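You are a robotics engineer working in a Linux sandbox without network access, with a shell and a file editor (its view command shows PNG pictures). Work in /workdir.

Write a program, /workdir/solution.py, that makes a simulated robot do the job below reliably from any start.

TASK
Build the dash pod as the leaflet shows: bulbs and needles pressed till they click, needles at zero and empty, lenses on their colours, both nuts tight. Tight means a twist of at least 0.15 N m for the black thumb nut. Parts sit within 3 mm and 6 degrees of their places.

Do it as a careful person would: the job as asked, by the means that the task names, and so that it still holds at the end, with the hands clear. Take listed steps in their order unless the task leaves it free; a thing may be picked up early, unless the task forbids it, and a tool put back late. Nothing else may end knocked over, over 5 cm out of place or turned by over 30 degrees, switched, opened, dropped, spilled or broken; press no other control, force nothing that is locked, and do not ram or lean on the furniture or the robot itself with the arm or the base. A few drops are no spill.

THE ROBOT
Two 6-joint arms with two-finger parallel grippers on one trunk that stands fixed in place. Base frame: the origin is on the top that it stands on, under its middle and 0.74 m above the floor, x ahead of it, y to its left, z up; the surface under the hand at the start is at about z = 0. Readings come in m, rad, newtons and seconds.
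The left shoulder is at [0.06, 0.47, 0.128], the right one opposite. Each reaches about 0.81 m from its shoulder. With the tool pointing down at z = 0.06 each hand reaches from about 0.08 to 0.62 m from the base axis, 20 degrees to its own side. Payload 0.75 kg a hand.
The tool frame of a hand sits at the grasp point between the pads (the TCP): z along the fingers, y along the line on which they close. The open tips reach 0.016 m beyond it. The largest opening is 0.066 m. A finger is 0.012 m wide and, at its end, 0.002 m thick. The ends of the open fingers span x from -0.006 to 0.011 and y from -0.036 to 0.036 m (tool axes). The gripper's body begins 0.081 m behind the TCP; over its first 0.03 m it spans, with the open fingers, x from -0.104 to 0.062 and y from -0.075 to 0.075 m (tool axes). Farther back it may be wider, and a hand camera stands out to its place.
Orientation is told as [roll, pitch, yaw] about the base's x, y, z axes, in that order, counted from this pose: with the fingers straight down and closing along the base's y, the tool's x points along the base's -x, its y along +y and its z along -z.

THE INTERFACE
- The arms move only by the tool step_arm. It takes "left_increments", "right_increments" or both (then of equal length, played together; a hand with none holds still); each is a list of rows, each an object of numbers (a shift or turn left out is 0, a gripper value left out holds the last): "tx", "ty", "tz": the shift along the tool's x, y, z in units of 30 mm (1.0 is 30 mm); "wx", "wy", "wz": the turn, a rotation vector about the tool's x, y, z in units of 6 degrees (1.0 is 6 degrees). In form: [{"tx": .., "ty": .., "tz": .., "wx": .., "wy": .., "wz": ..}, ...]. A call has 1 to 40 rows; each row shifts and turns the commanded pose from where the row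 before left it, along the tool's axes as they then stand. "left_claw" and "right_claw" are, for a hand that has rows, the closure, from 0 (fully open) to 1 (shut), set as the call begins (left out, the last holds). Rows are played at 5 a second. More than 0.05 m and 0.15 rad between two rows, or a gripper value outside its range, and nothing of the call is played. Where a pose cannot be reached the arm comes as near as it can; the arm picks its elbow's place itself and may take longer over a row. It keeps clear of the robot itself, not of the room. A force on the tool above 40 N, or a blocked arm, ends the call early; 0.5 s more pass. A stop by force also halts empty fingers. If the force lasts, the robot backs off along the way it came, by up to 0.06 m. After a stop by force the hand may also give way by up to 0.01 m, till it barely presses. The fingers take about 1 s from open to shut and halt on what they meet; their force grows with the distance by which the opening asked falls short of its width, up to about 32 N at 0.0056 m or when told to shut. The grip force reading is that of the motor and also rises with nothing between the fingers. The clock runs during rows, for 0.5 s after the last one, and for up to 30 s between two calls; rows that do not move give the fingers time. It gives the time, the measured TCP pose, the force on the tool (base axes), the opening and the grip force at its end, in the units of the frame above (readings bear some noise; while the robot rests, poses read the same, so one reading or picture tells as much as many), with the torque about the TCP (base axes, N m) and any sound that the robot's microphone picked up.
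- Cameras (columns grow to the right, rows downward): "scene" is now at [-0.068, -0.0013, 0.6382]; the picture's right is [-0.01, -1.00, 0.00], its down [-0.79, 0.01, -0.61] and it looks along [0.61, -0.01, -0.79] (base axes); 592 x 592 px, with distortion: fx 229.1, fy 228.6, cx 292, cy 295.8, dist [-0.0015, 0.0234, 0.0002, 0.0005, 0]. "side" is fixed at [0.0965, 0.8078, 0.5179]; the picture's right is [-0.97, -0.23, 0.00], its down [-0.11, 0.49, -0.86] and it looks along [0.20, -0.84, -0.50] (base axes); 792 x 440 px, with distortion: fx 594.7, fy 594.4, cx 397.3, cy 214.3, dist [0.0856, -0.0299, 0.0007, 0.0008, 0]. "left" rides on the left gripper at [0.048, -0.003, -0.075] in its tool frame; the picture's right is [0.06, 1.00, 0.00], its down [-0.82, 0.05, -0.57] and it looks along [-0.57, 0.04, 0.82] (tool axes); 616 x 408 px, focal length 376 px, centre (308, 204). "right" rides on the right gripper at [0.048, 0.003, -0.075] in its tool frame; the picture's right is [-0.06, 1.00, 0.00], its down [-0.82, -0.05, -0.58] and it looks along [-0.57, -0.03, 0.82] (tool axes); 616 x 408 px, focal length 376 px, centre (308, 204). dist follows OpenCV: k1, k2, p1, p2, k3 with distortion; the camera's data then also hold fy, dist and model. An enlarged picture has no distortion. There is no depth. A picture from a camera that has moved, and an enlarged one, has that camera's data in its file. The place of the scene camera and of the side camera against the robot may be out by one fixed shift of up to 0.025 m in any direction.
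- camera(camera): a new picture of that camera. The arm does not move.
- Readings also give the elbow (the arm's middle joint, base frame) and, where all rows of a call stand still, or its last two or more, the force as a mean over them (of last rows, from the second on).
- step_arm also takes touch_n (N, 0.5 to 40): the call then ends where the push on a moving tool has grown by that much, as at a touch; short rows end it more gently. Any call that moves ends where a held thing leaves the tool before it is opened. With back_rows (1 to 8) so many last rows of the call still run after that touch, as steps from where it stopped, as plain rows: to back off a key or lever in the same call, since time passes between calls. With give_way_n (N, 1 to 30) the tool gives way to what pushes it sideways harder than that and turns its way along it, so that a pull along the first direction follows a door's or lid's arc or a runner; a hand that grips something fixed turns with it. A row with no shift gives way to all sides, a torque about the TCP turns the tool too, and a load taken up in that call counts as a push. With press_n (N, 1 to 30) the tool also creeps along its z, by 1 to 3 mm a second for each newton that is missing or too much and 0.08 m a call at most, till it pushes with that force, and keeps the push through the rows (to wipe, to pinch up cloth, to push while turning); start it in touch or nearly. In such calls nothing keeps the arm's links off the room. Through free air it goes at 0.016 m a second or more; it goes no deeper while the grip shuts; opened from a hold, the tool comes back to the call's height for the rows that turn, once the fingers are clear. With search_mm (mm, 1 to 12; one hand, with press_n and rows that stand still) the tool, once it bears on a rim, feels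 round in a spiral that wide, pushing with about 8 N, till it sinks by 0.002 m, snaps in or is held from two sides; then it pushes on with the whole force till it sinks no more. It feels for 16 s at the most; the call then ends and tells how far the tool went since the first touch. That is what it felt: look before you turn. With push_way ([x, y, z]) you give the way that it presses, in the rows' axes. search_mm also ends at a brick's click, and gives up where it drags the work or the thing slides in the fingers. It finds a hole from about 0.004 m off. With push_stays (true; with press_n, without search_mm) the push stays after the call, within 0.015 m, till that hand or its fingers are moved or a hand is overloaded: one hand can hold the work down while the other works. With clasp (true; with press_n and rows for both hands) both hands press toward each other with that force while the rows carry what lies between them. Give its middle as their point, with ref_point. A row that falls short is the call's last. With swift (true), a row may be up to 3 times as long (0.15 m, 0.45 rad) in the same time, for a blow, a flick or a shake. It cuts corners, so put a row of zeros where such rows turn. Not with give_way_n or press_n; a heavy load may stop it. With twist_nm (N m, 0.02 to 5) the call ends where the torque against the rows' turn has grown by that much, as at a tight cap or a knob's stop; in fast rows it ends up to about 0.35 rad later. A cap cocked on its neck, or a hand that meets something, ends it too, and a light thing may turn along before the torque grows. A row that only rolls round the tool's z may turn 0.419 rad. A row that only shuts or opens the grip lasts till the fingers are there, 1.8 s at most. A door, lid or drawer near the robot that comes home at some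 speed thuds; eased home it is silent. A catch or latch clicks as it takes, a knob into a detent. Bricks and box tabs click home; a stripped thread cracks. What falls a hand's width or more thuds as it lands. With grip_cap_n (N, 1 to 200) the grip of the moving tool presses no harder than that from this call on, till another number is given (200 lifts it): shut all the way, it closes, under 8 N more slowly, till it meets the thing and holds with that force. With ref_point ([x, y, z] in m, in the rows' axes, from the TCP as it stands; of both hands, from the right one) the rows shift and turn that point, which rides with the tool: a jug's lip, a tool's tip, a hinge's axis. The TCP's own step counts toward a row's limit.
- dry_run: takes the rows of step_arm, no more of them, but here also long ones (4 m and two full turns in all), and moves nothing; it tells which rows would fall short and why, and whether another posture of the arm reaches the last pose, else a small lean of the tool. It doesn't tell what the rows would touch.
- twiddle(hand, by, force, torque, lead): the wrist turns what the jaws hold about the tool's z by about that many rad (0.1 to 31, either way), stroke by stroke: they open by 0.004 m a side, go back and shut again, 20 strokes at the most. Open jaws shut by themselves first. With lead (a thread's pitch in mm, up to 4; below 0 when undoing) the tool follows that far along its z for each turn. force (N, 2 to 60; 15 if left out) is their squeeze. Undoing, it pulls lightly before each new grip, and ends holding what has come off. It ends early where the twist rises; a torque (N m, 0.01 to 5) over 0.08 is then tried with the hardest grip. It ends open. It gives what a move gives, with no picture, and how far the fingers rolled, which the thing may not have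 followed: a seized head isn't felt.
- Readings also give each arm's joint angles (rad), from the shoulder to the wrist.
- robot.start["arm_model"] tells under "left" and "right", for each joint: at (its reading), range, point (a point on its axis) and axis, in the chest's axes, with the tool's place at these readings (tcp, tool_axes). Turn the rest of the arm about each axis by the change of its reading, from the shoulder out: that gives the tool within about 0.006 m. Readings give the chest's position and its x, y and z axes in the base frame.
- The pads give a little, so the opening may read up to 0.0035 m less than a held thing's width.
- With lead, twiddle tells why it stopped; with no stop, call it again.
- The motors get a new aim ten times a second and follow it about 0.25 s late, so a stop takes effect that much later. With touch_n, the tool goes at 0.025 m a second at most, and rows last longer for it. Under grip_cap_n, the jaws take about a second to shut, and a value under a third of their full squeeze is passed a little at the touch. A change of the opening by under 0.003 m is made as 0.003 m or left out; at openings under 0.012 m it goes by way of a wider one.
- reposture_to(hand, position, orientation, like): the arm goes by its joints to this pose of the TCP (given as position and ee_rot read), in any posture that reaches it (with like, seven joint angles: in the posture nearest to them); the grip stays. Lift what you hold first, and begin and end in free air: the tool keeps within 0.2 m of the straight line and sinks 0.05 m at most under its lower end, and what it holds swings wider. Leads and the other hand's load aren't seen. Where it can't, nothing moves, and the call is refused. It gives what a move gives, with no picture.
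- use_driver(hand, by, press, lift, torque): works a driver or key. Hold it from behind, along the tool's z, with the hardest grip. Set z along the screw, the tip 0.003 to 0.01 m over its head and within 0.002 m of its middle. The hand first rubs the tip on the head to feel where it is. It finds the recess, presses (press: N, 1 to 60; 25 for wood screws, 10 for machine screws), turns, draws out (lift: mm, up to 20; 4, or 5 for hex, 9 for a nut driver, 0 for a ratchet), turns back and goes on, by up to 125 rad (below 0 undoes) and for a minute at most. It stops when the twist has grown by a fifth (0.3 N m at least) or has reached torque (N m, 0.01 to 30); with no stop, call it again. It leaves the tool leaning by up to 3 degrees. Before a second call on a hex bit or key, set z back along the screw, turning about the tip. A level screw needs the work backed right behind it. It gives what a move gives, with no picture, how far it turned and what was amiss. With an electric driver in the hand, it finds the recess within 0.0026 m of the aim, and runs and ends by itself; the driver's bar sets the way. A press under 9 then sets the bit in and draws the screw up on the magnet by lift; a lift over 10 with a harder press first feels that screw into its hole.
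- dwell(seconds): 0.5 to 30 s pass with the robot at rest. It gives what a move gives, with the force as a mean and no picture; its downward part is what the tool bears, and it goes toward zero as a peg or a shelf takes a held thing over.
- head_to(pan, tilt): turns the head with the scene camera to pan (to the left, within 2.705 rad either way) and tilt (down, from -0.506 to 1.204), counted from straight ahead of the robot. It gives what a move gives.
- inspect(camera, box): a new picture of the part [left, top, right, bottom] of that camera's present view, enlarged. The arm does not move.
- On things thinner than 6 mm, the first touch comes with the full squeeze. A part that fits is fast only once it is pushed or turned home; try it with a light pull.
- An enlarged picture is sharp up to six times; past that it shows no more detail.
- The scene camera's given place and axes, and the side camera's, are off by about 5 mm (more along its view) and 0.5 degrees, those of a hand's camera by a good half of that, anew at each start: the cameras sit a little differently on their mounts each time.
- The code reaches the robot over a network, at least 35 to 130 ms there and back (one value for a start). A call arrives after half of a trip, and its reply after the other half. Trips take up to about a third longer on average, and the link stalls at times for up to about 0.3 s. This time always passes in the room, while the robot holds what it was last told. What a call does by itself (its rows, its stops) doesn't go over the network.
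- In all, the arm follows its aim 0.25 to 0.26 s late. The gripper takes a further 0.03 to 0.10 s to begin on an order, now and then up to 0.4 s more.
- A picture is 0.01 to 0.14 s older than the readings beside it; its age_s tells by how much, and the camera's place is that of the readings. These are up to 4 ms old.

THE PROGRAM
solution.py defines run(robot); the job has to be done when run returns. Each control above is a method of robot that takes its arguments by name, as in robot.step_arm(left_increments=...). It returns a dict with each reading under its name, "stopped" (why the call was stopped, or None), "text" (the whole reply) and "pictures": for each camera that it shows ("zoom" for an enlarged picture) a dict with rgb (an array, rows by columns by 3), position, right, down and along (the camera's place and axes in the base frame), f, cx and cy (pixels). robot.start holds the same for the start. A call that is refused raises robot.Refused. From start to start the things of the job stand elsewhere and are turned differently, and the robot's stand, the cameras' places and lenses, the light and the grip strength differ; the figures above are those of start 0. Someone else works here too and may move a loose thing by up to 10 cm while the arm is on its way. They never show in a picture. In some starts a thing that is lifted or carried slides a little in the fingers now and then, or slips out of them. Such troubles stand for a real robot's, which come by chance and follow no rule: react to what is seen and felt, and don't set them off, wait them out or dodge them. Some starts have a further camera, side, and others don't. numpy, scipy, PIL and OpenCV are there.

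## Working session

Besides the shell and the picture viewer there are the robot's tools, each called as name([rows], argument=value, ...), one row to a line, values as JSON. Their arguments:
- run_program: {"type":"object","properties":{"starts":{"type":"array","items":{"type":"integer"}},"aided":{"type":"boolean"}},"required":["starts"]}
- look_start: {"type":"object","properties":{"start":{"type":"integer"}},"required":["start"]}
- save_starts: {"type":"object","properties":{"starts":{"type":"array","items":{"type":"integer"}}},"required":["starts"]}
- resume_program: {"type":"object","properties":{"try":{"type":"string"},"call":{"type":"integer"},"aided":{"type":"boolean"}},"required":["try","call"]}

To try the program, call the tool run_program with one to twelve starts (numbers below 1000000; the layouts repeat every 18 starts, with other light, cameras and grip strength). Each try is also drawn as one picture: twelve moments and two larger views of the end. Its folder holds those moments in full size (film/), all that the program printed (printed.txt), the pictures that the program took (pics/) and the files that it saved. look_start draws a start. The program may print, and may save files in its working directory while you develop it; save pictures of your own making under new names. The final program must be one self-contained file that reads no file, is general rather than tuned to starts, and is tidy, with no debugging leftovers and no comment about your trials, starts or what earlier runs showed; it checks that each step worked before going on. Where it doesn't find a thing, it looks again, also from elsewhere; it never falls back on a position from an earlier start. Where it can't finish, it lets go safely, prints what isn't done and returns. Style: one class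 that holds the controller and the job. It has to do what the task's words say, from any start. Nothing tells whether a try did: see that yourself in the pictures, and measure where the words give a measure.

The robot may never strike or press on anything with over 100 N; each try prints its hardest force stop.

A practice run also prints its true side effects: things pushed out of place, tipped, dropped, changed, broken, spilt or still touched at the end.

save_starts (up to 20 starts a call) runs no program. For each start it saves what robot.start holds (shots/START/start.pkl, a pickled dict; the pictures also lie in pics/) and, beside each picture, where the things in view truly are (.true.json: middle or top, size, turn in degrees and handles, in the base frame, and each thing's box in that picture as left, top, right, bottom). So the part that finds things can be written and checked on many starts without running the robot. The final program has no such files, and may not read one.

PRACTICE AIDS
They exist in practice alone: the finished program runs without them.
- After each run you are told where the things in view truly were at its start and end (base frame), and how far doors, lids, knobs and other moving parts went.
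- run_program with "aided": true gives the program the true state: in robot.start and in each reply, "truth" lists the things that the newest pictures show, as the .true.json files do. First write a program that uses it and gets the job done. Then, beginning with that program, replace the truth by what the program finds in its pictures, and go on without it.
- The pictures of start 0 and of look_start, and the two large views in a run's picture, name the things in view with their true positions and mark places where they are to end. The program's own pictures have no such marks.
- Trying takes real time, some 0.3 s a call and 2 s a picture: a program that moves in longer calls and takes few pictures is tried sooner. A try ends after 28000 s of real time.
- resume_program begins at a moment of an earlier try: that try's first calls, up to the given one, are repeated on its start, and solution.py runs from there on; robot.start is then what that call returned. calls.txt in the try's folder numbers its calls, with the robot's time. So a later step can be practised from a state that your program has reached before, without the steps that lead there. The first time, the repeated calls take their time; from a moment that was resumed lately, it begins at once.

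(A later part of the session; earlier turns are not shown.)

```bash
cd /workdir && cat src/38*
```

```text
# ---------------------------------------------------------------- finding the parts

# Each colour has a weight, and lies within some planes in the space of log(red / green),
# log(green / blue) and log(brightness), all counted from the colour of the pod's floor.
COLOURS = {'green': (1.0, [(-8, 0, 0, -1.6)]),
           'blue': (1.0, [(0, -10, 0, -2.2)]),
           'red': (1.0, [(11, -10, 0, -2.4), (11, 0, 1.5, -3.0)]),
           'orange': (1.0, [(10, 2, 0, -1.2), (3, 16, 4, -6.4)]),
           'yellow': (1.5, [(-28, 18, 0.7, -1.5), (10, 0, 1, 2.5), (0, 0, 5, 4.5), (-10, 0, 0, 3.2)]),
           'white': (1.0, [(-10, -20, 4, 2.5), (0, 0, 9, 4.8), (10, 10, 0, 2.2), (15, 0, 0, 3.0)]),
           'pale': (0.5, [(-4, -10, 3, 2.0), (0, 0, 8, 6.0), (10, 10, 0, 2.2)]),
           'black': (1.0, [(-2, -8, -6, -4.3)]),
           'hole': (2.0, [(0, 0, -4, -3.0)]),
           'bore': (3.0, [(0, 0, -5, -0.9)]),
           'print': (4.0, [(25, -20, 0, -0.3), (0, 0, 8, 5.0)]),
           'metal': (0.4, [(0, -10, 0, 1.5)]),
           'brass': (0.3, [(-20, 22, -2, -3.5)]),
           'glass': (0.0, [(0, 0, 0, 0)])}
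SHADES = list(COLOURS)


def floor_colour(view):
    points = np.c_[ring(*RINGS[1][:2], 12.0), np.full(25, POD_FLOOR)]
    return np.median(sample(view.image, project(view, points)), 0)


def rescale(view, scale, low, size):
    """A piece of a view, from a corner on, in another scale."""
    low, size = np.floor(low), np.array(size, int)
    span = np.rint(size / scale).astype(int)
    layers = [cv2.warpAffine(layer, np.c_[np.eye(2), -low], tuple(span.tolist()), flags=cv2.INTER_NEAREST, borderValue=1)
              for layer in (view.image, view.covered)]
    image, covered = (cv2.resize(layer, tuple(size.tolist()), interpolation=cv2.INTER_AREA) for layer in layers)
    scale = size / span
    return Record(image=image, covered=covered, pose=view.pose, white=view.white, f=view.f * scale.mean(),
                  centre=(view.centre - low + 0.5) * scale - 0.5)


def close_up(view, kind, point, across, size):
    """A square piece of a view round a point, in a scale in which a part is so many pixels across."""
    scale = across / kind.size * np.linalg.norm(point - view.pose[:3, 3]) / view.f
    piece = rescale(view, scale, project(view, point) - size / scale / 2, (size, size))
    piece.signs = {shape.colour: sign_of(piece, shape.colour) for shape in kind.pieces + kind.spots}
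    return piece


def sign_of(view, colour):
    """How much each pixel speaks for a colour, or against it."""
    logs = np.log((view.image + 5) / (np.float32(view.white) + 5))
    red, green, blue = np.moveaxis(logs, 2, 0)
    bright = np.maximum(np.maximum(red, green), blue)
    weight, planes = COLOURS[colour]
    inside = np.min([a * (red - green) + b * (green - blue) + c * bright + d for a, b, c, d in planes], 0)
    return weight * np.clip(inside, -1, 1) * (view.covered == 0)


def stencil(view, kind, pose, heights=None):
    """For each pixel of a view, the place in SHADES of the colour that a part shows there; -1 beside it."""
    eye = carry(inverse(pose), view.pose[None, :3, 3])[0]
    shapes = sorted(kind.pieces, key=lambda piece: -np.linalg.norm(piece.corners.mean(0) - eye))
    shapes += [patch for patch in kind.spots if (eye[2] - patch.corners[0, 2]) * patch.up > 0]
    image = np.full(view.covered.shape, -1, np.int8)
    for shape in shapes:
        corners = carry(pose, shape.corners)
        corners = corners if heights is None else corners[unhidden(view, corners + (0, 0, 1.5), heights)]
        if len(corners) > 2:
            outline = cv2.convexHull(np.rint(16 * project(view, corners)).astype(np.int32))
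            cv2.fillConvexPoly(image, outline, SHADES.index(shape.colour), shift=4)
    return image


def likeness(piece, kind, pose, heights=None):
    """How much a close-up speaks for a part at a pose, and how much it could."""
    image = np.where(piece.covered, -1, stencil(piece, kind, pose, heights))
    signs = [(sign[image == SHADES.index(colour)], COLOURS[colour][0]) for colour, sign in piece.signs.items()]
    return sum(values.sum() for values, _ in signs), sum(len(values) * weight for values, weight in signs) + 1


def sight_line(view, pixel):
    return unit(view.pose[:3, :3] @ np.r_[(pixel - view.centre) / view.f, 1])


def unrest_of(kind, poses, heights):
    """How far a part at each of these poses is from lying at rest: in the air, sunk in or about to tip."""
    skin = carry(poses, kind.skin)
    gaps = skin[..., 2] - height_at(heights, skin)
    least = gaps.min(1, keepdims=True)
    spread = (skin - carry(poses, kind.mass[None]))[..., :2] @ ring(0, 0, 1, 8).T
    tipping = -np.where((gaps < least + 1.5)[..., None], spread, -kind.size).max(1).min(1)
    return np.abs(least[:, 0]) + 0.3 * np.clip(tipping, 0, 12)


def lay_down(view, kind, pose, heights):
    """Slides a part along the line of sight to where it comes to rest."""
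    middle = carry(pose, kind.middle[None])[0]
    line = middle - view.pose[:3, 3]
    poses = shift(*np.outer(line / line[2], np.arange(4, 60 + kind.middle[2] * 2, 0.7) - middle[2])) @ pose
    return poses[unrest_of(kind, poses, heights).argmin()]


def grain(view):
    """The way of the edges in a view, as the cosine and the sine of twice their normal's angle."""
    down, right = np.gradient(cv2.GaussianBlur(np.log(view.image + 10), (0, 0), 0.7), axis=(0, 1))
    layers = [(right ** 2 - down ** 2).sum(2), 2 * (right * down).sum(2)]
    strength = np.hypot(*layers) + 0.002
    return [cv2.GaussianBlur(layer / strength * (view.covered == 0), (0, 0), 0.6) for layer in layers]


def edge_stencils(view, kind, pose):
    """What the edges of a part would add to the grain of a view."""
    edges = shown_edges(view, kind, pose, None)
    pixels = project(view, edges[:, :3])
    x, y = unit(project(view, edges[:, :3] + 0.1 * edges[:, 3:6]) - pixels).T
    layers = np.zeros((2, *view.covered.shape), np.float32)
    layers[(slice(None), *np.rint(pixels).astype(int).T[::-1])] = y ** 2 - x ** 2, -2 * x * y
    return layers / (np.hypot(*layers).sum() + 1)


def rough_poses(view, kind, point):
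    """For each way in which a part may lean, the poses near a point in which it fits a view best."""
    piece, found = close_up(view, kind, point, 32, 96), {}
    layers, blank = grain(piece), Record(**dict(vars(piece), covered=0 * piece.covered))
    area = 1.5 * (stencil(piece, kind, shift(*point - kind.middle)) >= 0).sum()
    for attitude in kind.rests:
        pose = shift(*point) @ attitude @ shift(*-kind.middle)
        image = stencil(piece, kind, pose)[22:-22, 22:-22]
        pairs = [(sign, np.float32((image == SHADES.index(colour)) / area)) for colour, sign in piece.signs.items()]
        pairs += zip(layers, edge_stencils(blank, kind, pose)[:, 22:-22, 22:-22])
        score = sum(cv2.matchTemplate(layer, pattern, cv2.TM_CCORR) for layer, pattern in pairs)
        step = np.array(np.unravel_index(score.argmax(), score.shape))[::-1] - 22
        line = sight_line(piece, project(piece, point) + step) * np.linalg.norm(point - view.pose[:3, 3])
        found.setdefault(round(attitude[2, 2], 2), []).append((score.max(), shift(*view.pose[:3, 3] + line - point) @ pose))
    found = [sorted(entries, key=lambda entry: -entry[0])[:2] for entries in found.values()]
    limit = max(0.3, 0.6 * max(entries[0][0] for entries in found))
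    return [pose for entries in found for score, pose in entries if score > limit]


def flipped(kind, pose):
    """A part's pose with its ends exchanged."""
    return pose @ shift(*kind.middle) @ spin('x', np.pi) @ shift(*-kind.middle)


def turn_to_fit(view, kind, pose):
    """Turns a gauge about its own axis till its key and its print are where a view shows them."""
    piece = close_up(view, kind, carry(pose, kind.middle[None])[0], 120, 170)
    poses = pose @ spin('z', np.radians(np.arange(0, 360, 6)))
    return max(poses, key=lambda turned_pose: likeness(piece, kind, turned_pose)[0])


def judge(views, kind, guesses, heights, spread, reaches):
    """Fits a part from each of some guesses and says how well each outcome agrees with the views."""
    fits = []
    for guess in guesses:
        pose, share = fit_part(views, kind, guess, heights, spread, reaches)
        piece = close_up(views[0], kind, carry(pose, kind.middle[None])[0], 70, 110)
        gain, most = likeness(piece, kind, pose, heights)
        fits.append(Record(pose=pose, share=share, gain=gain, colour=gain / most))
    for fit in fits:
        fit.score = fit.share + fit.gain / max(100, *(other.gain for other in fits))
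        fit.good = fit.share > 0.35 and fit.share + fit.colour > 0.85
    return fits


def seek_at(view, kind, point, heights):
    """The best fit of a part that lies near a point, if there is any."""
    lowered = cv2.erode(heights, np.ones((3, 3), np.uint8))
    guesses = rough_poses(view, kind, point)
    guesses += [flipped(kind, guess) for guess in guesses if kind.even and abs(guess[2, 2]) < 0.1]
    guesses = [lay_down(view, kind, guess, lowered) for guess in guesses]
    reaches = np.maximum(kind.size * np.array([0.07, 0.045, 0.03, 0.015]), (2.0, 1.5, 1.0, 0.8))
    spread = spread_along(np.eye(4), kind.size * np.array([0.08, 0.08, 0.02]), (0.05, 0.05, 0.15))
    if 'print' in [patch.colour for patch in kind.spots]:
        guesses = [turn_to_fit(view, kind, fit_part([view], kind, guess, heights, spread, reaches)[0]) for guess in guesses]
    for _ in range(2):
        fits = judge([view], kind, guesses, heights, spread, reaches)
        fits.sort(key=lambda fit: 0.04 * unrest_of(kind, fit.pose[None], lowered)[0] - fit.score)
        guesses = [lay_down(view, kind, fit.pose, lowered) for fit in fits[:3]]
    return fits[0] if fits else None


def hide_part(view, kind, pose):
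    for piece in kind.pieces:
        cover_up(view, carry(pose, piece.corners), 1.2 * view.f / np.linalg.norm(pose[:3, 3] - view.pose[:3, 3]))


def in_work_area(view):
    """Which pixels of a view look at the part of the table that the hands can get at."""
    rows, columns = np.indices(view.covered.shape)
    lines = np.dstack([(np.dstack([columns, rows]) - view.centre) / view.f, np.ones(rows.shape)]) @ view.pose[:3, :3].T
    places = view.pose[:2, 3] + lines[..., :2] * (view.pose[2, 3] - 15) / np.maximum(-lines[..., 2:], 0.01)
    return np.all((places > WORK_AREA.min(0)) & (places < WORK_AREA.max(0)), -1)


def seek(view, kind, heights, count):
    """Looks through a view for up to so many parts of a kind; gives their fits, the best first."""
    scale = 8 / min(kind.size, 60) * view.pose[2, 3] / view.f
    small = rescale(view, scale, (0, 0), np.array(view.covered.shape[::-1]) * scale)
    hints = np.max([sign_of(small, colour) for colour in kind.colours], 0).clip(0) * in_work_area(small)
    width = 0.25 * kind.size * small.f / view.pose[2, 3]
    hints, fits = cv2.GaussianBlur(hints, (0, 0), width) - cv2.GaussianBlur(hints, (0, 0), 2.5 * width), []
    view = Record(**dict(vars(view), covered=view.covered.copy()))
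    for _ in range(2 * count + 3):
        pixel = np.array(np.unravel_index(hints.argmax(), hints.shape))[::-1]
        if hints.max() < 0.04 or sum(fit.share + fit.colour > 1.2 for fit in fits) >= count:
            break
        cv2.circle(hints, pixel.tolist(), int(2.2 * width), 0, -1)
        line = sight_line(small, pixel)
        point = view.pose[:3, 3] + line * (20 - view.pose[2, 3]) / min(line[2], -0.1)
        fit = seek_at(view, kind, point, heights)
        if fit and fit.good:
            fits.append(fit)
            hide_part(view, kind, fit.pose)
    return sorted(fits, key=lambda fit: -fit.share - fit.colour)[:count]


def leaflet_points(across, up):
    across, up = np.broadcast_arrays(across, up)
    return np.c_[up / LEAFLET_SLOPE, across, up]


def find_leaflet(view):
    """The pose of the middle of the leaflet's foot, found by the sheet being lighter than the table."""
    def border(inset):
        sides = [leaflet_points(way * (LEAFLET_HALF - inset), np.arange(8, 50, 4)) for way in (1, -1)]
        return np.vstack([leaflet_points(np.linspace(-200, 200, 21), 1.5 * inset)] + sides)

    grey = cv2.GaussianBlur(view.image.mean(2), (0, 0), 3)
    x, y, turn = (axis.ravel() for axis in np.meshgrid(np.arange(140, 230, 3), np.arange(-150, 151, 3), np.arange(-0.1, 0.11, 0.025)))
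    poses = (shift(x, y) @ spin('z', turn)).astype(np.float32)
    inner, outer = (sample(grey, project(view, carry(poses, border(inset)))).sum(1) for inset in (4, -4))
    return poses[(inner - outer).argmax()].astype(float)


def hide_pod(view, kind, open_pod):
    """Leaves the pod out of a view, or only what has the colour of a kind of part in it."""
    solids = [prism(box(-59, 78, -113, 113), BOARD_TOP, WALL_TOP)] * (not open_pod)
    solids += [turned([(4.5, WALL_TOP), (4.5, STUD_TOP)], x, y) for x, y in STUDS]
    solids += [turned([(12.8, POD_FLOOR)], *place) for place, colour in zip(SOCKETS, LENS_COLOURS) if colour in kind.colours]
    solids += [turned([(8, POD_FLOOR), (8, SOCKET_TOP)], *place) for place in SOCKETS if 'black' in kind.colours]
    for corners in solids:
        cover_up(view, corners, 1)


def hide_fixtures(view, base, leaflet):
    """Leaves out of a view what looks like a part but is none."""
    sheet = np.vstack([leaflet_points(np.array([-1, 1]) * (LEAFLET_HALF + 5), up) for up in (-6, 300)])
    for corners in [carry(leaflet, sheet), prism(box(-132, -112, -61, 61), 12, 12.5)] + fixtures(base):
        cover_up(view, corners, view.f / 300)
```

```bash
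cd /workdir && cat src/50*
```

```text
# ---------------------------------------------------------------- the controller

class Trouble(Exception):
    """A step went wrong in a way that calls for a fresh look and another try."""


class DashPodBuilder:
    def __init__(self, robot):
        self.robot = robot
        self.arms = [Record(name=name, side=side, base=shift(-330.0), mount=None, white=None, held=None, aim=None, aim_q=None,
                            errors=np.zeros(30), doubt=np.diag(ERROR_SPREAD ** 2), seen_at=None,
                            lag=LAG_GUESS.copy(), lag_doubt=np.diag(LAG_SPREAD ** 2))
                     for name, side in (('left', 1), ('right', -1))]
        self.ground = self.heights = BENCH_HEIGHTS
        self.grown = widen(self.heights)
        self.scene, self.leaflet, self.heard = None, None, ''
        self.dice, self.unrest, self.moves = np.random.default_rng(0), 0.0, 0
        self.parts = parts_list()
        self.take_in(robot.start)
        for arm in self.arms:
            arm.aim, arm.aim_q = arm.reading, arm.q
            arm.mount = inverse(arm.reading) @ given_pose(robot.start['pictures'][arm.name])

    # ------------------------------------------------------------ moving

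    def take_in(self, reply):
        """Keeps the readings of a reply."""
        self.reply = reply
        self.heard += reply.get('heard') or ''
        for arm in self.arms:
            turn = Rotation.from_euler('xyz', reply[arm.name + '_ee_rot']).as_matrix()
            arm.reading = frame(turn, np.array(reply[arm.name + '_position']) * 1000) @ DOWN
            q = np.delete(reply[arm.name + '_joint angles'], 2)
            scale = np.array([10, 10, 10, 1000, 1000, 1000])
            terms, miss = jacobian(arm.side, q) * scale[:, None], gap(forward(arm.side, q), arm.reading) * scale
            arm.q = q + np.linalg.solve(terms.T @ terms + 1e6 * np.eye(6), terms.T @ miss)
            arm.width = reply[arm.name + '_width'] * 1000
            arm.torque = np.array(reply[arm.name + '_ft_torque'])
            arm.force = np.array(reply.get(arm.name + '_mean force') or reply[arm.name + '_ft_force'])

    @staticmethod
    def tool(arm):
        return true_pose(arm, arm.q)

    def play(self, arm, aims, **options):
        """Gives the joints these aims, one for each row; long steps get rows in between."""
        postures = [arm.aim_q]
        for q in aims:
            step = gap(forward(arm.side, postures[-1]), forward(arm.side, q))
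            only_roll = np.array_equal(q[:5], postures[-1][:5])
            count = int(max(np.linalg.norm(step[:3]) / 44, np.linalg.norm(step[3:]) / (0.4 if only_roll else 0.135))) + 1
            postures += [*np.linspace(postures[-1], q, count + 1)[1:-1], q]
        for first in range(1, len(postures), 40):
            rows = []
            for q in postures[first:first + 40]:
                step = gap(np.eye(4), inverse(arm.aim) @ forward(arm.side, q))
                step = np.r_[step[:3].round(1), step[3:].round(3)] * (q is not arm.aim_q)
                arm.aim, arm.aim_q = arm.aim @ nudge(np.eye(4), step), q
                values = np.r_[step[:3] / 30, step[3:] / np.radians(6)]
                rows.append(dict(zip(('tx', 'ty', 'tz', 'wx', 'wy', 'wz'), values.tolist())))
            self.take_in(self.robot.step_arm(**{arm.name + '_increments': rows}, **options))
            if self.reply['stopped'] or any('out of reach' in key for key in self.reply):
                arm.aim, arm.aim_q = arm.reading, arm.q
                raise Trouble('the %s arm was stopped: %s' % (arm.name, self.reply['stopped'] or 'out of reach'))

    def follow(self, arm, path, rest=1, free=True):
        """Leads the joints through postures, each joint with its aim ahead by what it lags."""
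        way, last, aims = np.zeros(6), arm.q, []
        for q in path:
            before, way = way, np.where(np.abs(q - last) > 0.0002, np.sign(q - last), way)
            lag = lag_terms(arm.side, q, way) @ arm.lag
            if not aims:
                aims.append(last + lag)
            aims.append(q + lag)
            moved, last = q - last, q
        start = arm.q
        self.play(arm, aims + aims[-1:] * rest)
        self.learn_lag(arm, start, way, free & (np.abs(moved) > 0.0004) & ((arm.q - start) * way > 0.002))

    def learn_lag(self, arm, start, way, sliding):
        """Brings the lag figures up to date from the joints that slid till the end of a move."""
        if sliding.any():
            drift = 0.002 ** 2 * min(1.0, np.abs(arm.q - start).max() / 0.3 + 0.05)
            arm.lag_doubt[[1, 2], [1, 2]] += drift
            terms = lag_terms(arm.side, arm.q, way)[sliding]
            scatter = jacobian(arm.side, arm.q) / np.array([0.6, 0.6, 0.6, 0.004, 0.004, 0.004])[:, None]
            noise = np.linalg.inv(scatter.T @ scatter + np.eye(6) / 0.01 ** 2) + np.eye(6) * 0.0008 ** 2
            surprise = (arm.aim_q - arm.q)[sliding] - terms @ arm.lag
            arm.lag, arm.lag_doubt = kalman(arm.lag, arm.lag_doubt, terms, surprise, noise[np.ix_(sliding, sliding)])

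    def glide(self, arm, goal, pace=8.0, free=True):
        """Takes the fingertips along a straight line, by up to `pace` mm in a row."""
        start = self.tool(arm) @ PAD
        step = gap(start, goal @ PAD)
        count = int(max(np.linalg.norm(step[:3]), 100 * np.linalg.norm(step[3:])) / pace) + 1
        shares = np.arange(1, count + 1) / count
        path = joints_for(arm, np.array([nudge(start, step * share) for share in shares]) @ inverse(PAD))
        if not in_range(path, -0.05).all():
            raise Trouble('the %s arm cannot go straight to its goal' % arm.name)
        self.follow(arm, path, free=free)

    def roll(self, arm, angle, pace, rest=1):
        """Turns the hand about its own axis, clockwise as the arm sees it, by `pace` rad in a row."""
        angles = np.linspace(0, -arm.side * angle, int(abs(angle) / pace) + 2)[1:]
        aims = [arm.aim_q + (0, 0, 0, 0, 0, turn) for turn in angles]
        self.play(arm, aims + aims[-1:] * rest)

    def dip(self, arm, goal, heights):
        """Leads the tool through these heights over a pose."""
        path = joints_for(arm, shift(z=np.array(heights, float)) @ goal)
        if not in_range(path, -0.05).all():
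            raise Trouble('the %s arm cannot reach its goal' % arm.name)
        self.follow(arm, path, free=False)

    def settle(self, arm, goal, tolerance, point=PAD, tries=6):
        """Lowers the tool to a goal, each time with a better aim, till a point that rides on it is near enough."""
        bias = np.zeros(3)
        for attempt in range(tries):
            self.dip(arm, shift(*bias) @ goal, (6, 6, 4, 2, 0) if attempt else (4, 2, 0))
            miss = gap(self.tool(arm) @ point, goal @ point)[:3]
            self.note('settle', miss, bias, arm.force)
            if np.linalg.norm(miss / tolerance) < 1 + 0.15 * attempt:
                break
            bias += np.clip(0.6 * miss, -1.5, 1.5)
        return bias

    def route(self, arm, start, goal):
        """Postures from one to another on an arc that is high enough to clear everything."""
        load = carry(arm.held.grip, arm.held.kind.skin) if arm.held else np.zeros((0, 3))
        time = np.linspace(0, 1, 161)
        share = np.clip((time - 0.12) / 0.76, 0, 1)
        for lift in (0.0, 0.06, 0.12, 0.2, 0.32, 0.5):
            path = start + (goal - start) * (share ** 2 * (3 - 2 * share))[:, None]
            path[:, 1] -= lift * np.sqrt(np.abs(np.sin(np.pi * time)))
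            tools = true_pose(arm, path)
            step = np.abs(gap(tools[:-1], tools[1:]))
            pace = np.maximum(np.linalg.norm(step[:, :3], axis=1) / 36, np.linalg.norm(step[:, 3:], axis=1) / 0.12)
            rows = np.r_[0, np.cumsum(np.maximum(pace, np.abs(np.diff(path, axis=0)).max(1) / 0.14))]
            checks = np.unique(np.searchsorted(rows, np.r_[np.arange(0, rows[-1], 0.3), rows[-1]]))
            height = aloft(self.grown, tools[checks], arm.width, load)
            ends = np.minimum(height[0] + 8 * rows[checks], height[-1] + 8 * (rows[-1] - rows[checks]))
            if np.all(height >= np.minimum(ends - 2, 18)) and in_range(path, -0.05).all():
                count = int(np.ceil(rows[-1])) + 2
                ease = np.cumsum(np.r_[0.5, np.ones(count - 2), 0.5]) / (count - 1) * rows[-1]
                return np.stack([np.interp(ease, rows, joint) for joint in path.T], -1)
        return None

    def travel(self, arm, goal):
        """Takes an arm through free air to a posture; the other arm gets out of its way first."""
        for other in self.arms:
            if other is not arm and not self.parked(other):
                self.park(other)
        self.swing(arm, goal)

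    def swing(self, arm, goal):
        path = self.route(arm, arm.q, goal)
        if path is None:
            raise Trouble('the %s arm has no free way' % arm.name)
        self.follow(arm, path, rest=2)

    @staticmethod
    def parked(arm):
        return np.abs(arm.q - PARK)[:3].max() < 0.15

    def park(self, arm):
        if not self.parked(arm):
            self.swing(arm, PARK)

    def jaws(self, arm, width, rows=None, **options):
        rows = rows or 2 + int(abs(width - arm.width) / 14)
        self.play(arm, [arm.aim_q] * rows, **{arm.name + '_claw': float(np.clip(1 - width / 66, 0, 1))}, **options)

    # ------------------------------------------------------------ looking

    def snap(self, camera, box=None):
        if box is None:
            return self.robot.camera(camera=camera)['pictures'][camera]
        return self.robot.inspect(camera=camera, box=[float(edge) for edge in box])['pictures']['zoom']

    def hand_view(self, arm, picture, q):
        tool = true_pose(arm, q)
        view = make_view(picture, tool @ arm.mount, arm.white)
        for finger in on_fingers(FINGER, arm.width):
            cover_up(view, carry(tool, finger), view.f / 100)
        return view

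    def camera_terms(self, arm, q):
        """How the pose of a hand's camera changes with each error of its arm."""
        camera, small = true_pose(arm, q) @ arm.mount, 1e-3 * ERROR_SPREAD + 1e-9
        moved = np.array([true_pose(arm, q, arm.errors + change) @ arm.mount for change in np.diag(small)])
        return camera, gap(camera, moved).T / small

    def forget_posture(self, arm, q):
        """What was left over in the last posture holds the less, the farther the arm has gone."""
        keep = 0.0 if arm.seen_at is None else np.exp(-np.linalg.norm(q - arm.seen_at) / 0.6)
        fade = np.r_[np.ones(24), np.full(6, keep)]
        arm.errors = arm.errors * fade
        arm.doubt = arm.doubt * np.outer(fade, fade) + np.diag(ERROR_SPREAD ** 2 * (1 - fade ** 2))
        arm.seen_at = q

    def learn_errors(self, arm, q, camera, information):
        self.forget_posture(arm, q)
        expected, terms = self.camera_terms(arm, q)
        noise = np.linalg.inv(information + np.diag([1e-4] * 3 + [10.0] * 3)) + np.diag([0.05] * 3 + [2e-4] * 3) ** 2
        arm.errors, arm.doubt = kalman(arm.errors, arm.doubt, terms, gap(expected, camera), noise)

    def locate(self, arm, picture, q):
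        """Corrects the model of an arm by the edges of the bench in a picture from its hand."""
        self.forget_posture(arm, q)
        view = self.hand_view(arm, picture, q)
        expected, terms = self.camera_terms(arm, q)
        doubt = np.sqrt(np.diag(terms @ arm.doubt @ terms.T))
        prior, reaches = np.diag(np.r_[1 + 2 * doubt[:3], 0.004 + 2 * doubt[3:]]) ** 2, (7, 5, 3, 2, 2)
        if doubt[:3].max() > 1.5:
            found = search_bench(view, min(90, 20 + 4 * doubt[:3].max()), min(0.15, 3 * doubt[5]))
            view.pose, reaches = inverse(found) @ expected, (9, 7, 5, 4, 3, 2, 2)
            prior = prior + np.diag([15] * 3 + [0.05] * 3) ** 2
        view.share, information = fit_camera(view, BENCH_EDGES, self.heights, prior, reaches)
        view.sighting = (q, view.pose, information) if view.share > 0.4 else None
        self.note(arm, view, expected)
        if view.sighting:
            self.learn_errors(arm, *view.sighting)
        view.pose = true_pose(arm, q) @ arm.mount
        return view

    def note(self, *a): pass

    def look(self, arm):
        return self.locate(arm, self.snap(arm.name), arm.q)

    def lookouts(self, arm, target, distance, count=3000):
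        """Postures, and their tool poses, from which a hand's camera faces a point."""
        dice = np.random.default_rng(0).uniform(size=(3, count))
        cameras = (shift(*target) @ spin('z', 2 * np.pi * dice[0]) @ spin('x', np.pi - (2 * dice[1] - 0.75) * 0.85)
                   @ shift(z=-distance * (1 + 0.25 * dice[2])))
        tools = cameras @ inverse(arm.mount)
        q = joints_for(arm, tools)
        good = in_range(q, 0.15) & (np.abs(q[:, 3]) < 2.2) & (tools[:, 2, 2] < -0.6)
        return q[good], tools[good]

    def calibrate(self, arm):
        """Learns where a hand's camera sits, and the errors of its arm, from views of the pod."""
        self.jaws(arm, 66)
        q, tools = self.lookouts(arm, (0, 0, POD_FLOOR), 210)
        q = q[aloft(self.grown, tools, 66) > 55]
        chosen = [q[np.abs(q[:, 3:] - (0, 1.3, 1.0)).sum(1).argmin()]]
        for _ in range(6):
            apart = np.linalg.norm((q[:, None] - np.array(chosen)) * (3, 2, 2, 1.5, 1.5, 0.7), axis=2)
            chosen.append(q[apart.min(1).argmax()])
        shots = []
        for goal in sorted(chosen, key=lambda posture: posture[5]):
            self.travel(arm, goal)
            self.play(arm, [arm.aim_q] * 2)
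            shots.append((self.snap(arm.name), arm.q))
        view = make_view(dict(shots[0][0], rgb=np.mean([picture['rgb'] for picture, _ in shots], 0)), arm.mount)
        prior = np.diag([6, 6, 6, 0.004, 0.004, 0.004]) ** 2
        share, _ = fit_camera(view, finger_edges(arm.width), None, prior, (36, 24, 16, 10, 6, 3, 2, 2))
        arm.mount = view.pose
        views = [self.locate(arm, *shot) for shot in shots]
        views = [view if view.sighting else self.locate(arm, *shot) for view, shot in zip(views, shots)]
        views = [view for view in views if view.sighting]
        if share < 0.5 or len(views) < 4:
            raise Trouble('the %s hand could not be calibrated' % arm.name)
        arm.doubt = np.diag(ERROR_SPREAD ** 2)
        for view in views:
            self.learn_errors(arm, *view.sighting)
        arm.white = np.median([floor_colour(view) for view in views], 0)

    def scene_view(self, low, high):
        """An enlarged picture from the head of the part of the bench between two corners."""
        corners = np.array([(x, y, z) for x in (low[0], high[0]) for y in (low[1], high[1]) for z in (0, 50)])
        pixels = project(self.scene, corners)
        middle, half = (pixels.min(0) + pixels.max(0)) / 2, np.ptp(pixels, axis=0).max() / 2
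        limit = np.array(self.scene.covered.shape[::-1])
        middle = np.clip(middle, half, limit - half)
        return make_view(self.snap('scene', np.r_[middle - half, middle + half]), self.scene.pose, self.scene.white)

    def hide_arms(self, view):
        """Leaves out of a view from the head what the arms hide."""
        for arm in self.arms:
            for points in (HAND_BODY, *on_fingers(FINGER, arm.width)):
                cover_up(view, carry(self.tool(arm), points), 3)
            joints = carry(arm.base, np.array([link[:3, 3] for link in links(arm.side, arm.q)]))
            for a, b in zip(joints[1:4], joints[2:5]):
                cover_up(view, np.vstack([end + box_skin((-40,) * 3, (40,) * 3, 80) for end in (a, b)]), 3)
        return view

    def overview(self, place, half):
        return self.hide_arms(self.scene_view(place[:2] - half, place[:2] + half))

    def panorama(self):
        """One sharp picture from the head of the whole work area, pieced together from enlarged ones."""
        zoom, tile, size = 5.5, 106, np.array(self.scene.covered.shape[::-1])
        pixels = project(self.scene, prism(WORK_AREA, 0, 40))
        low, high = np.clip(pixels.min(0), 0, size - tile), np.clip(pixels.max(0), tile, size)
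        centre, shape = zoom * (self.scene.centre - low), tuple((zoom * (high - low)).astype(int).tolist())
        image = np.zeros((*shape[::-1], 3), np.uint8)
        lefts, tops = (np.linspace(a, b - tile, int(np.ceil((b - a - 4) / (tile - 4)))) for a, b in zip(low, high))
        for left in lefts:
            for top in tops:
                picture = self.snap('scene', (left, top, left + tile, top + tile))
                scale = zoom * self.scene.f / picture['f']
                offset = centre - scale * (np.array([picture['cx'], picture['cy']]) - 0.5)
                cv2.warpAffine(np.asarray(picture['rgb'], np.uint8), np.c_[scale * np.eye(2), offset], shape, image,
                               borderMode=cv2.BORDER_TRANSPARENT)
        whole = {'rgb': image, 'f': zoom * self.scene.f, 'cx': centre[0] + 0.5, 'cy': centre[1] + 0.5}
        view = self.hide_arms(make_view(whole, self.scene.pose, self.scene.white))
        view.covered |= cv2.dilate(np.uint8(image.max(2) == 0), np.ones((7, 7), np.uint8))
        prior = np.diag([4.0] * 3 + [0.004] * 3) ** 2
        fit_camera(view, BENCH_EDGES, self.heights, prior, (9, 5, 3, 2, 2))
        self.scene.pose = view.pose
        return view

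    def find_bench(self):
        """Finds the bench with the head's camera and makes it the frame of everything."""
        picture = self.snap('scene')
        given = given_pose(picture)
        self.scene = make_view(picture, shift(x=-320.0) @ given)
        view = self.scene_view((-200, -260), (200, 260))
        self.scene.pose = inverse(search_bench(view, 170, 0.2)) @ view.pose
        for half, spread in ((360, 20.0), (150, 8.0)):
            view = self.scene_view((-140, -half), (140, half))
            prior = np.diag([spread] * 3 + [spread / 1000] * 3) ** 2
            share, _ = fit_camera(view, BENCH_EDGES, self.heights, prior, (9, 7, 5, 3, 2, 2))
            self.scene.pose = view.pose
        if share < 0.3:
            raise Trouble('the pod is not to be seen')
        base = self.scene.pose @ inverse(given)
        middle = inverse(base)[:3, 3]
        for arm in self.arms:
            arm.base = spin('z', np.arctan2(base[1, 0], base[0, 0])) @ shift(-middle[0], -middle[1])
        self.scene.white = floor_colour(view)
        self.leaflet = find_leaflet(self.scene_view((130, -340), (240, 340)))
        self.ground = surroundings(self.arms[0].base, self.leaflet)
        self.remap()

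    def lost(self):
        """The parts whose place is not known, the largest first."""
        held = [id(arm.held) for arm in self.arms]
        return sorted((part for part in self.parts if part.pose is None and id(part) not in held), key=lambda part: -part.kind.size)

    def search(self, view, in_pod):
        """Looks for the lost parts in a view, beside the pod or also in it."""
        for kind in {part.kind.name: part.kind for part in self.lost()}.values():
            rest = Record(**dict(vars(view), covered=view.covered.copy()))
            hide_fixtures(rest, self.arms[0].base, self.leaflet)
            hide_pod(rest, kind, in_pod)
            for part in self.parts:
                if part.pose is not None:
                    hide_part(rest, part.kind, part.pose)
            wanted = [part for part in self.lost() if part.kind is kind]
            for part, fit in zip(wanted, seek(rest, kind, self.heights, len(wanted))):
                part.pose = fit.pose
                self.note('found', part, rest, fit)

    def survey(self):
        """Finds out anew where all the loose parts lie."""
        for arm in self.arms:
            self.park(arm)
        for part in self.parts:
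            part.pose = part.pose if part.done or part.clicked else None
        self.remap()
        view = self.panorama()
        self.search(view, False)
        self.search(view, True)
        self.remap()

    def hunt(self, part):
        """Looks for a part that the head does not see with the cameras of the hands."""
        for x, y in LOOKOUTS:
            arm = self.arms[y < 0]
            q, tools = self.lookouts(arm, (x, y, BOARD_TOP), 230)
            free = aloft(self.grown, tools, arm.width) > 60
            if part.pose is None and free.any():
                self.travel(arm, q[free][(tools[free] @ arm.mount)[:, 2, 2].argmin()])
                view = self.look(arm)
                self.search(view, False)
                self.search(view, True)
                self.remap()
        if part.pose is None:
            raise Trouble('the %s is nowhere to be seen' % part.kind.name)
```

```bash
cd /workdir && cat src/60* src/70*
```

```text
    # ------------------------------------------------------------ planning

    def remap(self, without=None):
        """Draws the height map anew, with every part that lies somewhere but one."""
        self.heights = self.ground.copy()
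        for part in self.parts:
            if part.pose is not None and part is not without:
                paint_part(self.heights, part.kind, part.pose)
        self.grown = widen(self.heights)

    def stance_costs(self, tools, width):
        """How ill each of these tool poses suits each arm; infinite where it cannot get there."""
        q = np.array([joints_for(arm, np.array([tools, shift(z=45.0) @ tools])) for arm in self.arms])
        slack = np.nan_to_num(np.minimum(q - JOINT_LOW, JOINT_HIGH - q).min((1, 3)))
        costs = np.where(slack > 0.05, 0.2 / np.maximum(slack, 0.05), np.inf) + 4 * (1 + tools[:, 2, 2])
        alive = np.isfinite(costs).any(0)
        margin = room(self.grown, tools[alive], width)
        costs[:, alive] += np.where(margin > 0, 3 / np.maximum(margin, 1), np.inf)
        return costs

    def grasp_costs(self, kind, pose, wanted=True):
        """The cost of each grasp of a part at a pose: by arm, turn and variant."""
        tools = pose @ kind.grasps
        roll = np.abs(tools[..., 2, 1])
        alive = np.isfinite(kind.grasp_costs) & (tools[..., 2, 2] < -0.5) & (roll < 0.5) & wanted
        costs = np.full((2, *alive.shape), np.inf)
        costs[:, alive] = self.stance_costs(tools[alive], opening(kind)) + (kind.grasp_costs / 2 + 6 * roll)[alive]
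        return costs

    def onward_costs(self, part):
        """What each grasp costs from there on: at the part's seat, or else by way of a new grasp."""
        kind, lean = part.kind, np.abs(lean_of(part.kind.grasps))
        costs = self.grasp_costs(kind, part.seat, (lean < 0.01) | (kind.name != 'nut'))
        costs = costs.min(1, keepdims=True) if kind.round else costs
        return np.minimum(costs, np.select([lean < 0.95, lean < 2.5], [20, 40], 60))

    def best_grasp(self, part, pose, onward, wanted=True):
        """The arm and the grasp with which to take a part up from a pose, and what they cost."""
        costs = self.grasp_costs(part.kind, pose, wanted) + onward + self.dice.uniform(0, self.unrest, part.kind.grasp_costs.shape)
        side, turn, variant = np.unravel_index(costs.argmin(), costs.shape)
        return self.arms[side], part.kind.grasps[turn, variant], costs.min()

    def best_seat(self, arm, part):
        """The seat of a part, turned so as to suit the hand that holds it; None if that cannot get it there."""
        seats = part.seat @ spin('z', TURNS if part.kind.round else TURNS[:1])
        tools = seats @ inverse(part.grip)
        costs = np.array([self.stance_costs(shift(z=height) @ tools, opening(part.kind))[self.arms.index(arm)] + 3 * height
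                          for height in (0.0, 1.5)]).min(0)
        if np.isfinite(costs).any() and (part.kind.name != 'nut' or tools[0, 2, 2] < -0.995):
            return seats[costs.argmin()]
        return None

    def stations(self, part, lean):
        """Tool poses of a given lean in which the held part rests on a free piece of the board."""
        attitude = spin('y', np.clip(lean, *LEAN_LIMITS)) @ DOWN @ inverse(PAD)
        skin = carry(part.grip, part.kind.skin)
        fingers = carry(attitude, np.vstack(on_fingers(FINGER, 0.0)))
        low = min(carry(attitude, skin)[:, 2].min(), fingers[:, 2].min() - 0.8)
        x, y, turn = self.dice.uniform((-118, -325, 0), (90, 325, 2 * np.pi), (2500, 3)).T
        tools = shift(x, y, BOARD_TOP - low) @ spin('z', turn) @ attitude
        under = carry(tools, skin[::4])
        free = (height_at(self.grown[12], under).max(1) == BOARD_TOP) & (height_at(self.heights, under).min(1) == BOARD_TOP)
        return tools[free & ((x < -60) | (np.abs(y) > 130))]

    def best_station(self, arm, part):
        """Where a hand can put its part down for a better grasp, and the lean it then swings to, if any."""
        kind, side = part.kind, self.arms.index(arm)
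        leans = wrap(lean_of(inverse(part.grip)) - np.radians([0, 90, -90, 180]))
        excess = np.abs(leans - np.clip(leans, *LEAN_LIMITS))
        attitude = (excess + (0.5 if kind.name == 'bulb' else -0.1, 0, 0, 0.1)).argmin()
        tools = self.stations(part, leans[attitude])
        costs = self.stance_costs(tools, opening(kind))[side]
        if attitude in (1, 2) and excess[0] > 0.15:
            swing = PAD @ spin('y', LEAN_LIMITS[attitude - 1] - np.clip(leans[attitude], *LEAN_LIMITS)) @ inverse(PAD)
            costs += 2 * self.stance_costs(shift(z=3.0) @ tools @ swing, opening(kind))[side]
            if np.isfinite(costs).any():
                return tools[costs.argmin()], True
        near = np.argsort(costs + np.linalg.norm(tools[:, :2, 3] - part.seat[:2, 3], axis=1) / 60)[:12]
        near, onward = near[np.isfinite(costs[near])], self.onward_costs(part)
        if not len(near):
            raise Trouble('there is no place to put the %s down' % kind.name)
        totals = [costs[i] + self.best_grasp(part, level(kind, tools[i] @ part.grip), onward)[2] for i in near]
        return tools[near[np.argmin(totals)]], False

    # ------------------------------------------------------------ handling

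    def fit_near(self, views, kind, guess, spread):
        """Fits a part from a guess and, if that agrees poorly with the views, from others round it."""
        reaches = (3.5, 2.2, 1.4, 0.9, 0.6, 0.5)
        pose, share = fit_part(views, kind, guess, self.heights, spread, reaches)
        for step in self.dice.multivariate_normal(np.zeros(6), 2.5 * spread, 30):
            if share < 0.62:
                start = nudge(guess @ shift(*kind.middle), step) @ shift(*-kind.middle)
                other = fit_part(views, kind, start, self.heights, spread, reaches)
                pose, share = other if other[1] > share + 0.05 else (pose, share)
        return pose, share

    def views_of(self, arm, kind, pose):
        """The view from a hand and, for a part that is too large for it, one from the head."""
        return [self.look(arm)] + ([self.overview(pose[:3, 3], 130)] if kind.size > 100 else [])

    def measure(self, arm, part):
        """Measures anew a part that lies before a hand."""
        kind = part.kind
        self.remap(part)
        views = self.views_of(arm, kind, part.pose)
        spread = spread_along(np.eye(4), (3, 3, 1), (kind.sway, kind.sway, 0.15))
        pose, share = self.fit_near(views, kind, part.pose, spread)
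        self.note('refit', part, views[-1], pose, share, part.pose, spread)
        if share < 0.4:
            raise Trouble('the %s is not where it was' % kind.name)
        part.pose = pose

    def holds(self, arm):
        return arm.held is not None and arm.held.kind.width - 3.5 < arm.width < arm.held.kind.width + 1

    def check_grip(self, arm, part):
        """Measures how a part sits in the hand."""
        kind = part.kind
        if not self.holds(arm):
            raise Trouble('the %s is not in the hand' % kind.name)
        views, tool = self.views_of(arm, kind, self.tool(arm) @ part.grip), self.tool(arm)
        guess = tool @ pinched(kind, part.grip)
        axes = tool @ spin('y', -lean_of(inverse(part.grip)))
        spread = spread_along(axes, (1.5, 0.25, 1.5), (0.02, 1.5 * kind.sway, 0.1))
        pose, share = self.fit_near(views, kind, guess, spread)
        self.note('grip', part, views[-1], pose, share, guess, spread)
        if share < 0.35:
            raise Trouble('the %s sits askew in the hand' % kind.name)
        part.grip = inverse(tool) @ pose

    def plan_pick(self, part):
        """The arm and the grasp for a part; of several loose parts that are alike, it becomes the handiest."""
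        self.remap(part)
        onward, plans = self.onward_costs(part), []
        for other in self.parts:
            if other.kind is part.kind and other.pose is not None and not (other.done or other.clicked):
                self.remap(other)
                other.pose = level(other.kind, other.pose)
                plans.append((*self.best_grasp(other, other.pose, onward), other))
        arm, grasp, cost, other = min(plans, key=lambda plan: plan[2] - 100 * (plan[3] is part and self.moves > 0))
        self.note('grasp', part.kind.name, arm.name, 'lean %.0f cost %.1f' % (np.degrees(lean_of(grasp)), cost))
        part.pose, other.pose = other.pose, part.pose
        self.remap()
        return (arm, grasp) if np.isfinite(cost) else (None, None)

    def pick(self, part):
        """Takes a part up from where it lies and returns the arm that holds it."""
        for _ in range(3):
            arm, grasp = self.plan_pick(part)
            if arm is None:
                raise Trouble('no grasp was found for the %s' % part.kind.name)
            planned = part.pose
            self.jaws(arm, opening(part.kind))
            self.travel(arm, joints_for(arm, raised(part.pose @ grasp, 34.0)))
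            self.measure(arm, part)
            if np.linalg.norm(gap(planned, part.pose) * (1, 1, 1, 20, 20, 20)) < 4:
                break
        self.glide(arm, raised(part.pose @ grasp, 24.0))
        self.glide(arm, raised(part.pose @ grasp, 7.0), 5)
        self.take(arm, part, grasp)
        return arm

    def take(self, arm, part, grasp):
        """Shuts the fingers, which stand close over their place, on a part and lifts it."""
        self.measure(arm, part)
        self.settle(arm, part.pose @ grasp, (1.2, 1.2, 0.8), tries=4)
        self.jaws(arm, 0, rows=5)
        self.note('closed', arm, part.pose @ grasp)
        arm.held, part.grip, part.pose = part, inverse(self.tool(arm)) @ part.pose, None
        self.glide(arm, shift(z=30.0) @ self.tool(arm))
        self.check_grip(arm, part)

    def push(self, arm, goal, force, rows=3):
        """Leads the tool to a pose and has it lean downward there with a force."""
        q = joints_for(arm, goal)
        if not in_range(q, -0.05):
            raise Trouble('the %s arm cannot reach its goal' % arm.name)
        give = -force * jacobian(arm.side, q)[2] / 1000 / PUSH_STIFFNESS
        way = np.clip((q + give - arm.q) / 0.003, -1, 1)
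        aims = list(np.linspace(arm.aim_q, q + give + lag_terms(arm.side, q, way) @ arm.lag, rows + 1)[1:])
        self.play(arm, aims + aims[-1:])

    def ease(self, arm):
        """Takes the load off the tool where it is."""
        self.play(arm, list(np.linspace(arm.aim_q, arm.q + lag_terms(arm.side, arm.q, np.zeros(6)) @ arm.lag, 4)[1:]))

    def let_go(self, arm, part):
        self.ease(arm)
        part.pose, arm.held = self.tool(arm) @ part.grip, None
        self.jaws(arm, opening(part.kind), rows=4)

    def set_down(self, arm, part):
        """Puts a part on the board; one that comes to lie on its side is taken again from its other end."""
        station, tumble = self.best_station(arm, part)
        self.note('station', (station @ part.grip)[:3, 3], (station @ part.grip)[:3, 2], tumble)
        self.travel(arm, joints_for(arm, shift(z=25.0) @ station))
        self.look(arm)
        self.glide(arm, shift(z=5.0) @ station, 5)
        self.dip(arm, station, (3, 1.5, 0))
        self.push(arm, station, 2)
        self.let_go(arm, part)
        if not tumble:
            return self.glide(arm, shift(z=30.0) @ self.tool(arm))
        part.pose = level(part.kind, part.pose)
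        same_line = (part.pose @ part.kind.grasps)[..., :3, 1] @ station[:3, 1] > 0.98
        onward = self.onward_costs(part) + np.where([other is arm for other in self.arms], 0, np.inf)[:, None, None]
        _, grasp, cost = self.best_grasp(part, part.pose, onward, same_line)
        self.note('tumble', 'lean %.0f cost %.1f' % (np.degrees(lean_of(grasp)), cost))
        if not np.isfinite(cost):
            return self.glide(arm, shift(z=30.0) @ self.tool(arm))
        self.glide(arm, shift(z=3.0) @ self.tool(arm))
        self.glide(arm, shift(z=3.0) @ part.pose @ grasp)
        self.take(arm, part, grasp)

    def enter(self, arm, part, seat):
        """Lowers a part at its seat, each time with a better aim, till it has found its way in."""
        kind = part.kind
        self.travel(arm, joints_for(arm, shift(z=kind.clear + 22) @ seat @ inverse(part.grip)))
        self.check_grip(arm, part)
        self.glide(arm, shift(z=kind.clear + 7) @ seat @ inverse(part.grip), 5)
        self.check_grip(arm, part)
        bias = self.settle(arm, shift(z=kind.clear + 3) @ seat @ inverse(part.grip), (0.8, 0.8, 2.5), part.grip, 3)
        heights = np.arange(kind.clear + 2, kind.mouth - 5.1, -1.75)
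        for attempt in range(12):
            self.dip(arm, shift(*bias) @ seat @ inverse(part.grip), heights)
            miss = gap(self.tool(arm) @ part.grip, seat)
            self.note('peck', miss * (1, 1, 1, 57, 57, 57), bias, arm.force)
            if -miss[2] < kind.mouth - 2:
                return
            bias[:2] += np.clip(0.6 * miss[:2], -1, 1)
            bias[2] -= 0.8 * (arm.force[2] < 5)
            self.dip(arm, shift(*bias[:2]) @ seat @ inverse(part.grip), [kind.mouth + 6] * 2)
            self.check_grip(arm, part)
            heights = kind.mouth + np.arange(5.5, -5.1, -1.75)
        raise Trouble('the %s does not go into its seat' % kind.name)

    def insert(self, arm, part, seat):
        kind = part.kind
        self.heard = ''
        self.enter(arm, part, seat)
        self.dip(arm, seat @ inverse(part.grip), np.arange(max(kind.mouth - 6, 1), 0, -2.5))
        for force in (3, 7, 11) if kind.clicks else (3,):
            self.push(arm, seat @ inverse(part.grip), force)
            self.note('pushed', arm, part, seat, force)
            part.clicked = 'snap' in self.heard
            if part.clicked:
                break
        self.let_go(arm, part)
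        self.glide(arm, shift(z=30.0) @ self.tool(arm), 6)
        part.clicked = 'snap' in self.heard
        self.measure(arm, part)

    def press(self, part):
        """Presses on the top of a part with shut fingers till it clicks."""
        top = part.seat @ shift(z=2 * part.kind.middle[2])
        tools = top @ spin('z', TURNS) @ DOWN @ shift(-PAD_MIDDLE, 0.0, -TIP)
        self.remap(part)
        costs = self.stance_costs(tools, 0.0)
        if not np.isfinite(costs).any():
            raise Trouble('no hand can press the %s' % part.kind.name)
        side, turn = np.unravel_index(costs.argmin(), costs.shape)
        arm, tool = self.arms[side], tools[turn]
        self.remap()
        self.jaws(arm, 0)
        self.travel(arm, joints_for(arm, shift(z=25.0) @ tool))
        self.look(arm)
        self.glide(arm, shift(z=9.0) @ tool, 5)
        self.look(arm)
        bias = self.settle(arm, shift(z=4.5) @ tool, (0.8, 0.8, 1.5), tries=5)
        self.heard = ''
        self.dip(arm, shift(*bias) @ tool, (3, 1.5, 0))
        for force in range(6, 37, 5):
            self.push(arm, tool, force)
            self.note('press', force, gap(tool @ PAD, self.tool(arm) @ PAD) * (1, 1, 1, 57, 57, 57), arm.force)
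            part.clicked = 'snap' in self.heard
            if part.clicked:
                break
        self.ease(arm)
        self.glide(arm, shift(z=25.0) @ tool, 6)

    @staticmethod
    def seated(part):
        """Whether a part was last measured in its seat."""
        middle = shift(*part.kind.middle)
        miss = gap(part.seat @ middle, part.pose @ middle)
        turn = np.arccos(min(part.pose[2, 2], 1.0)) if part.kind.round else np.linalg.norm(miss[3:])
        return np.linalg.norm(miss[:2]) < 2.0 and abs(miss[2]) < 2.5 and turn < np.radians(5)

    def bring(self, part):
        """Brings a part from where it lies to its seat, with new grasps on the way if need be."""
        for self.moves in range(6):
            arm = next((arm for arm in self.arms if arm.held is part), None) or self.pick(part)
            self.remap()
            seat = self.best_seat(arm, part)
            if seat is not None:
                return self.start_nut(arm, part, seat) if part.kind.name == 'nut' else self.insert(arm, part, seat)
            self.set_down(arm, part)
        raise Trouble('no way was found to bring the %s to its seat' % part.kind.name)
```

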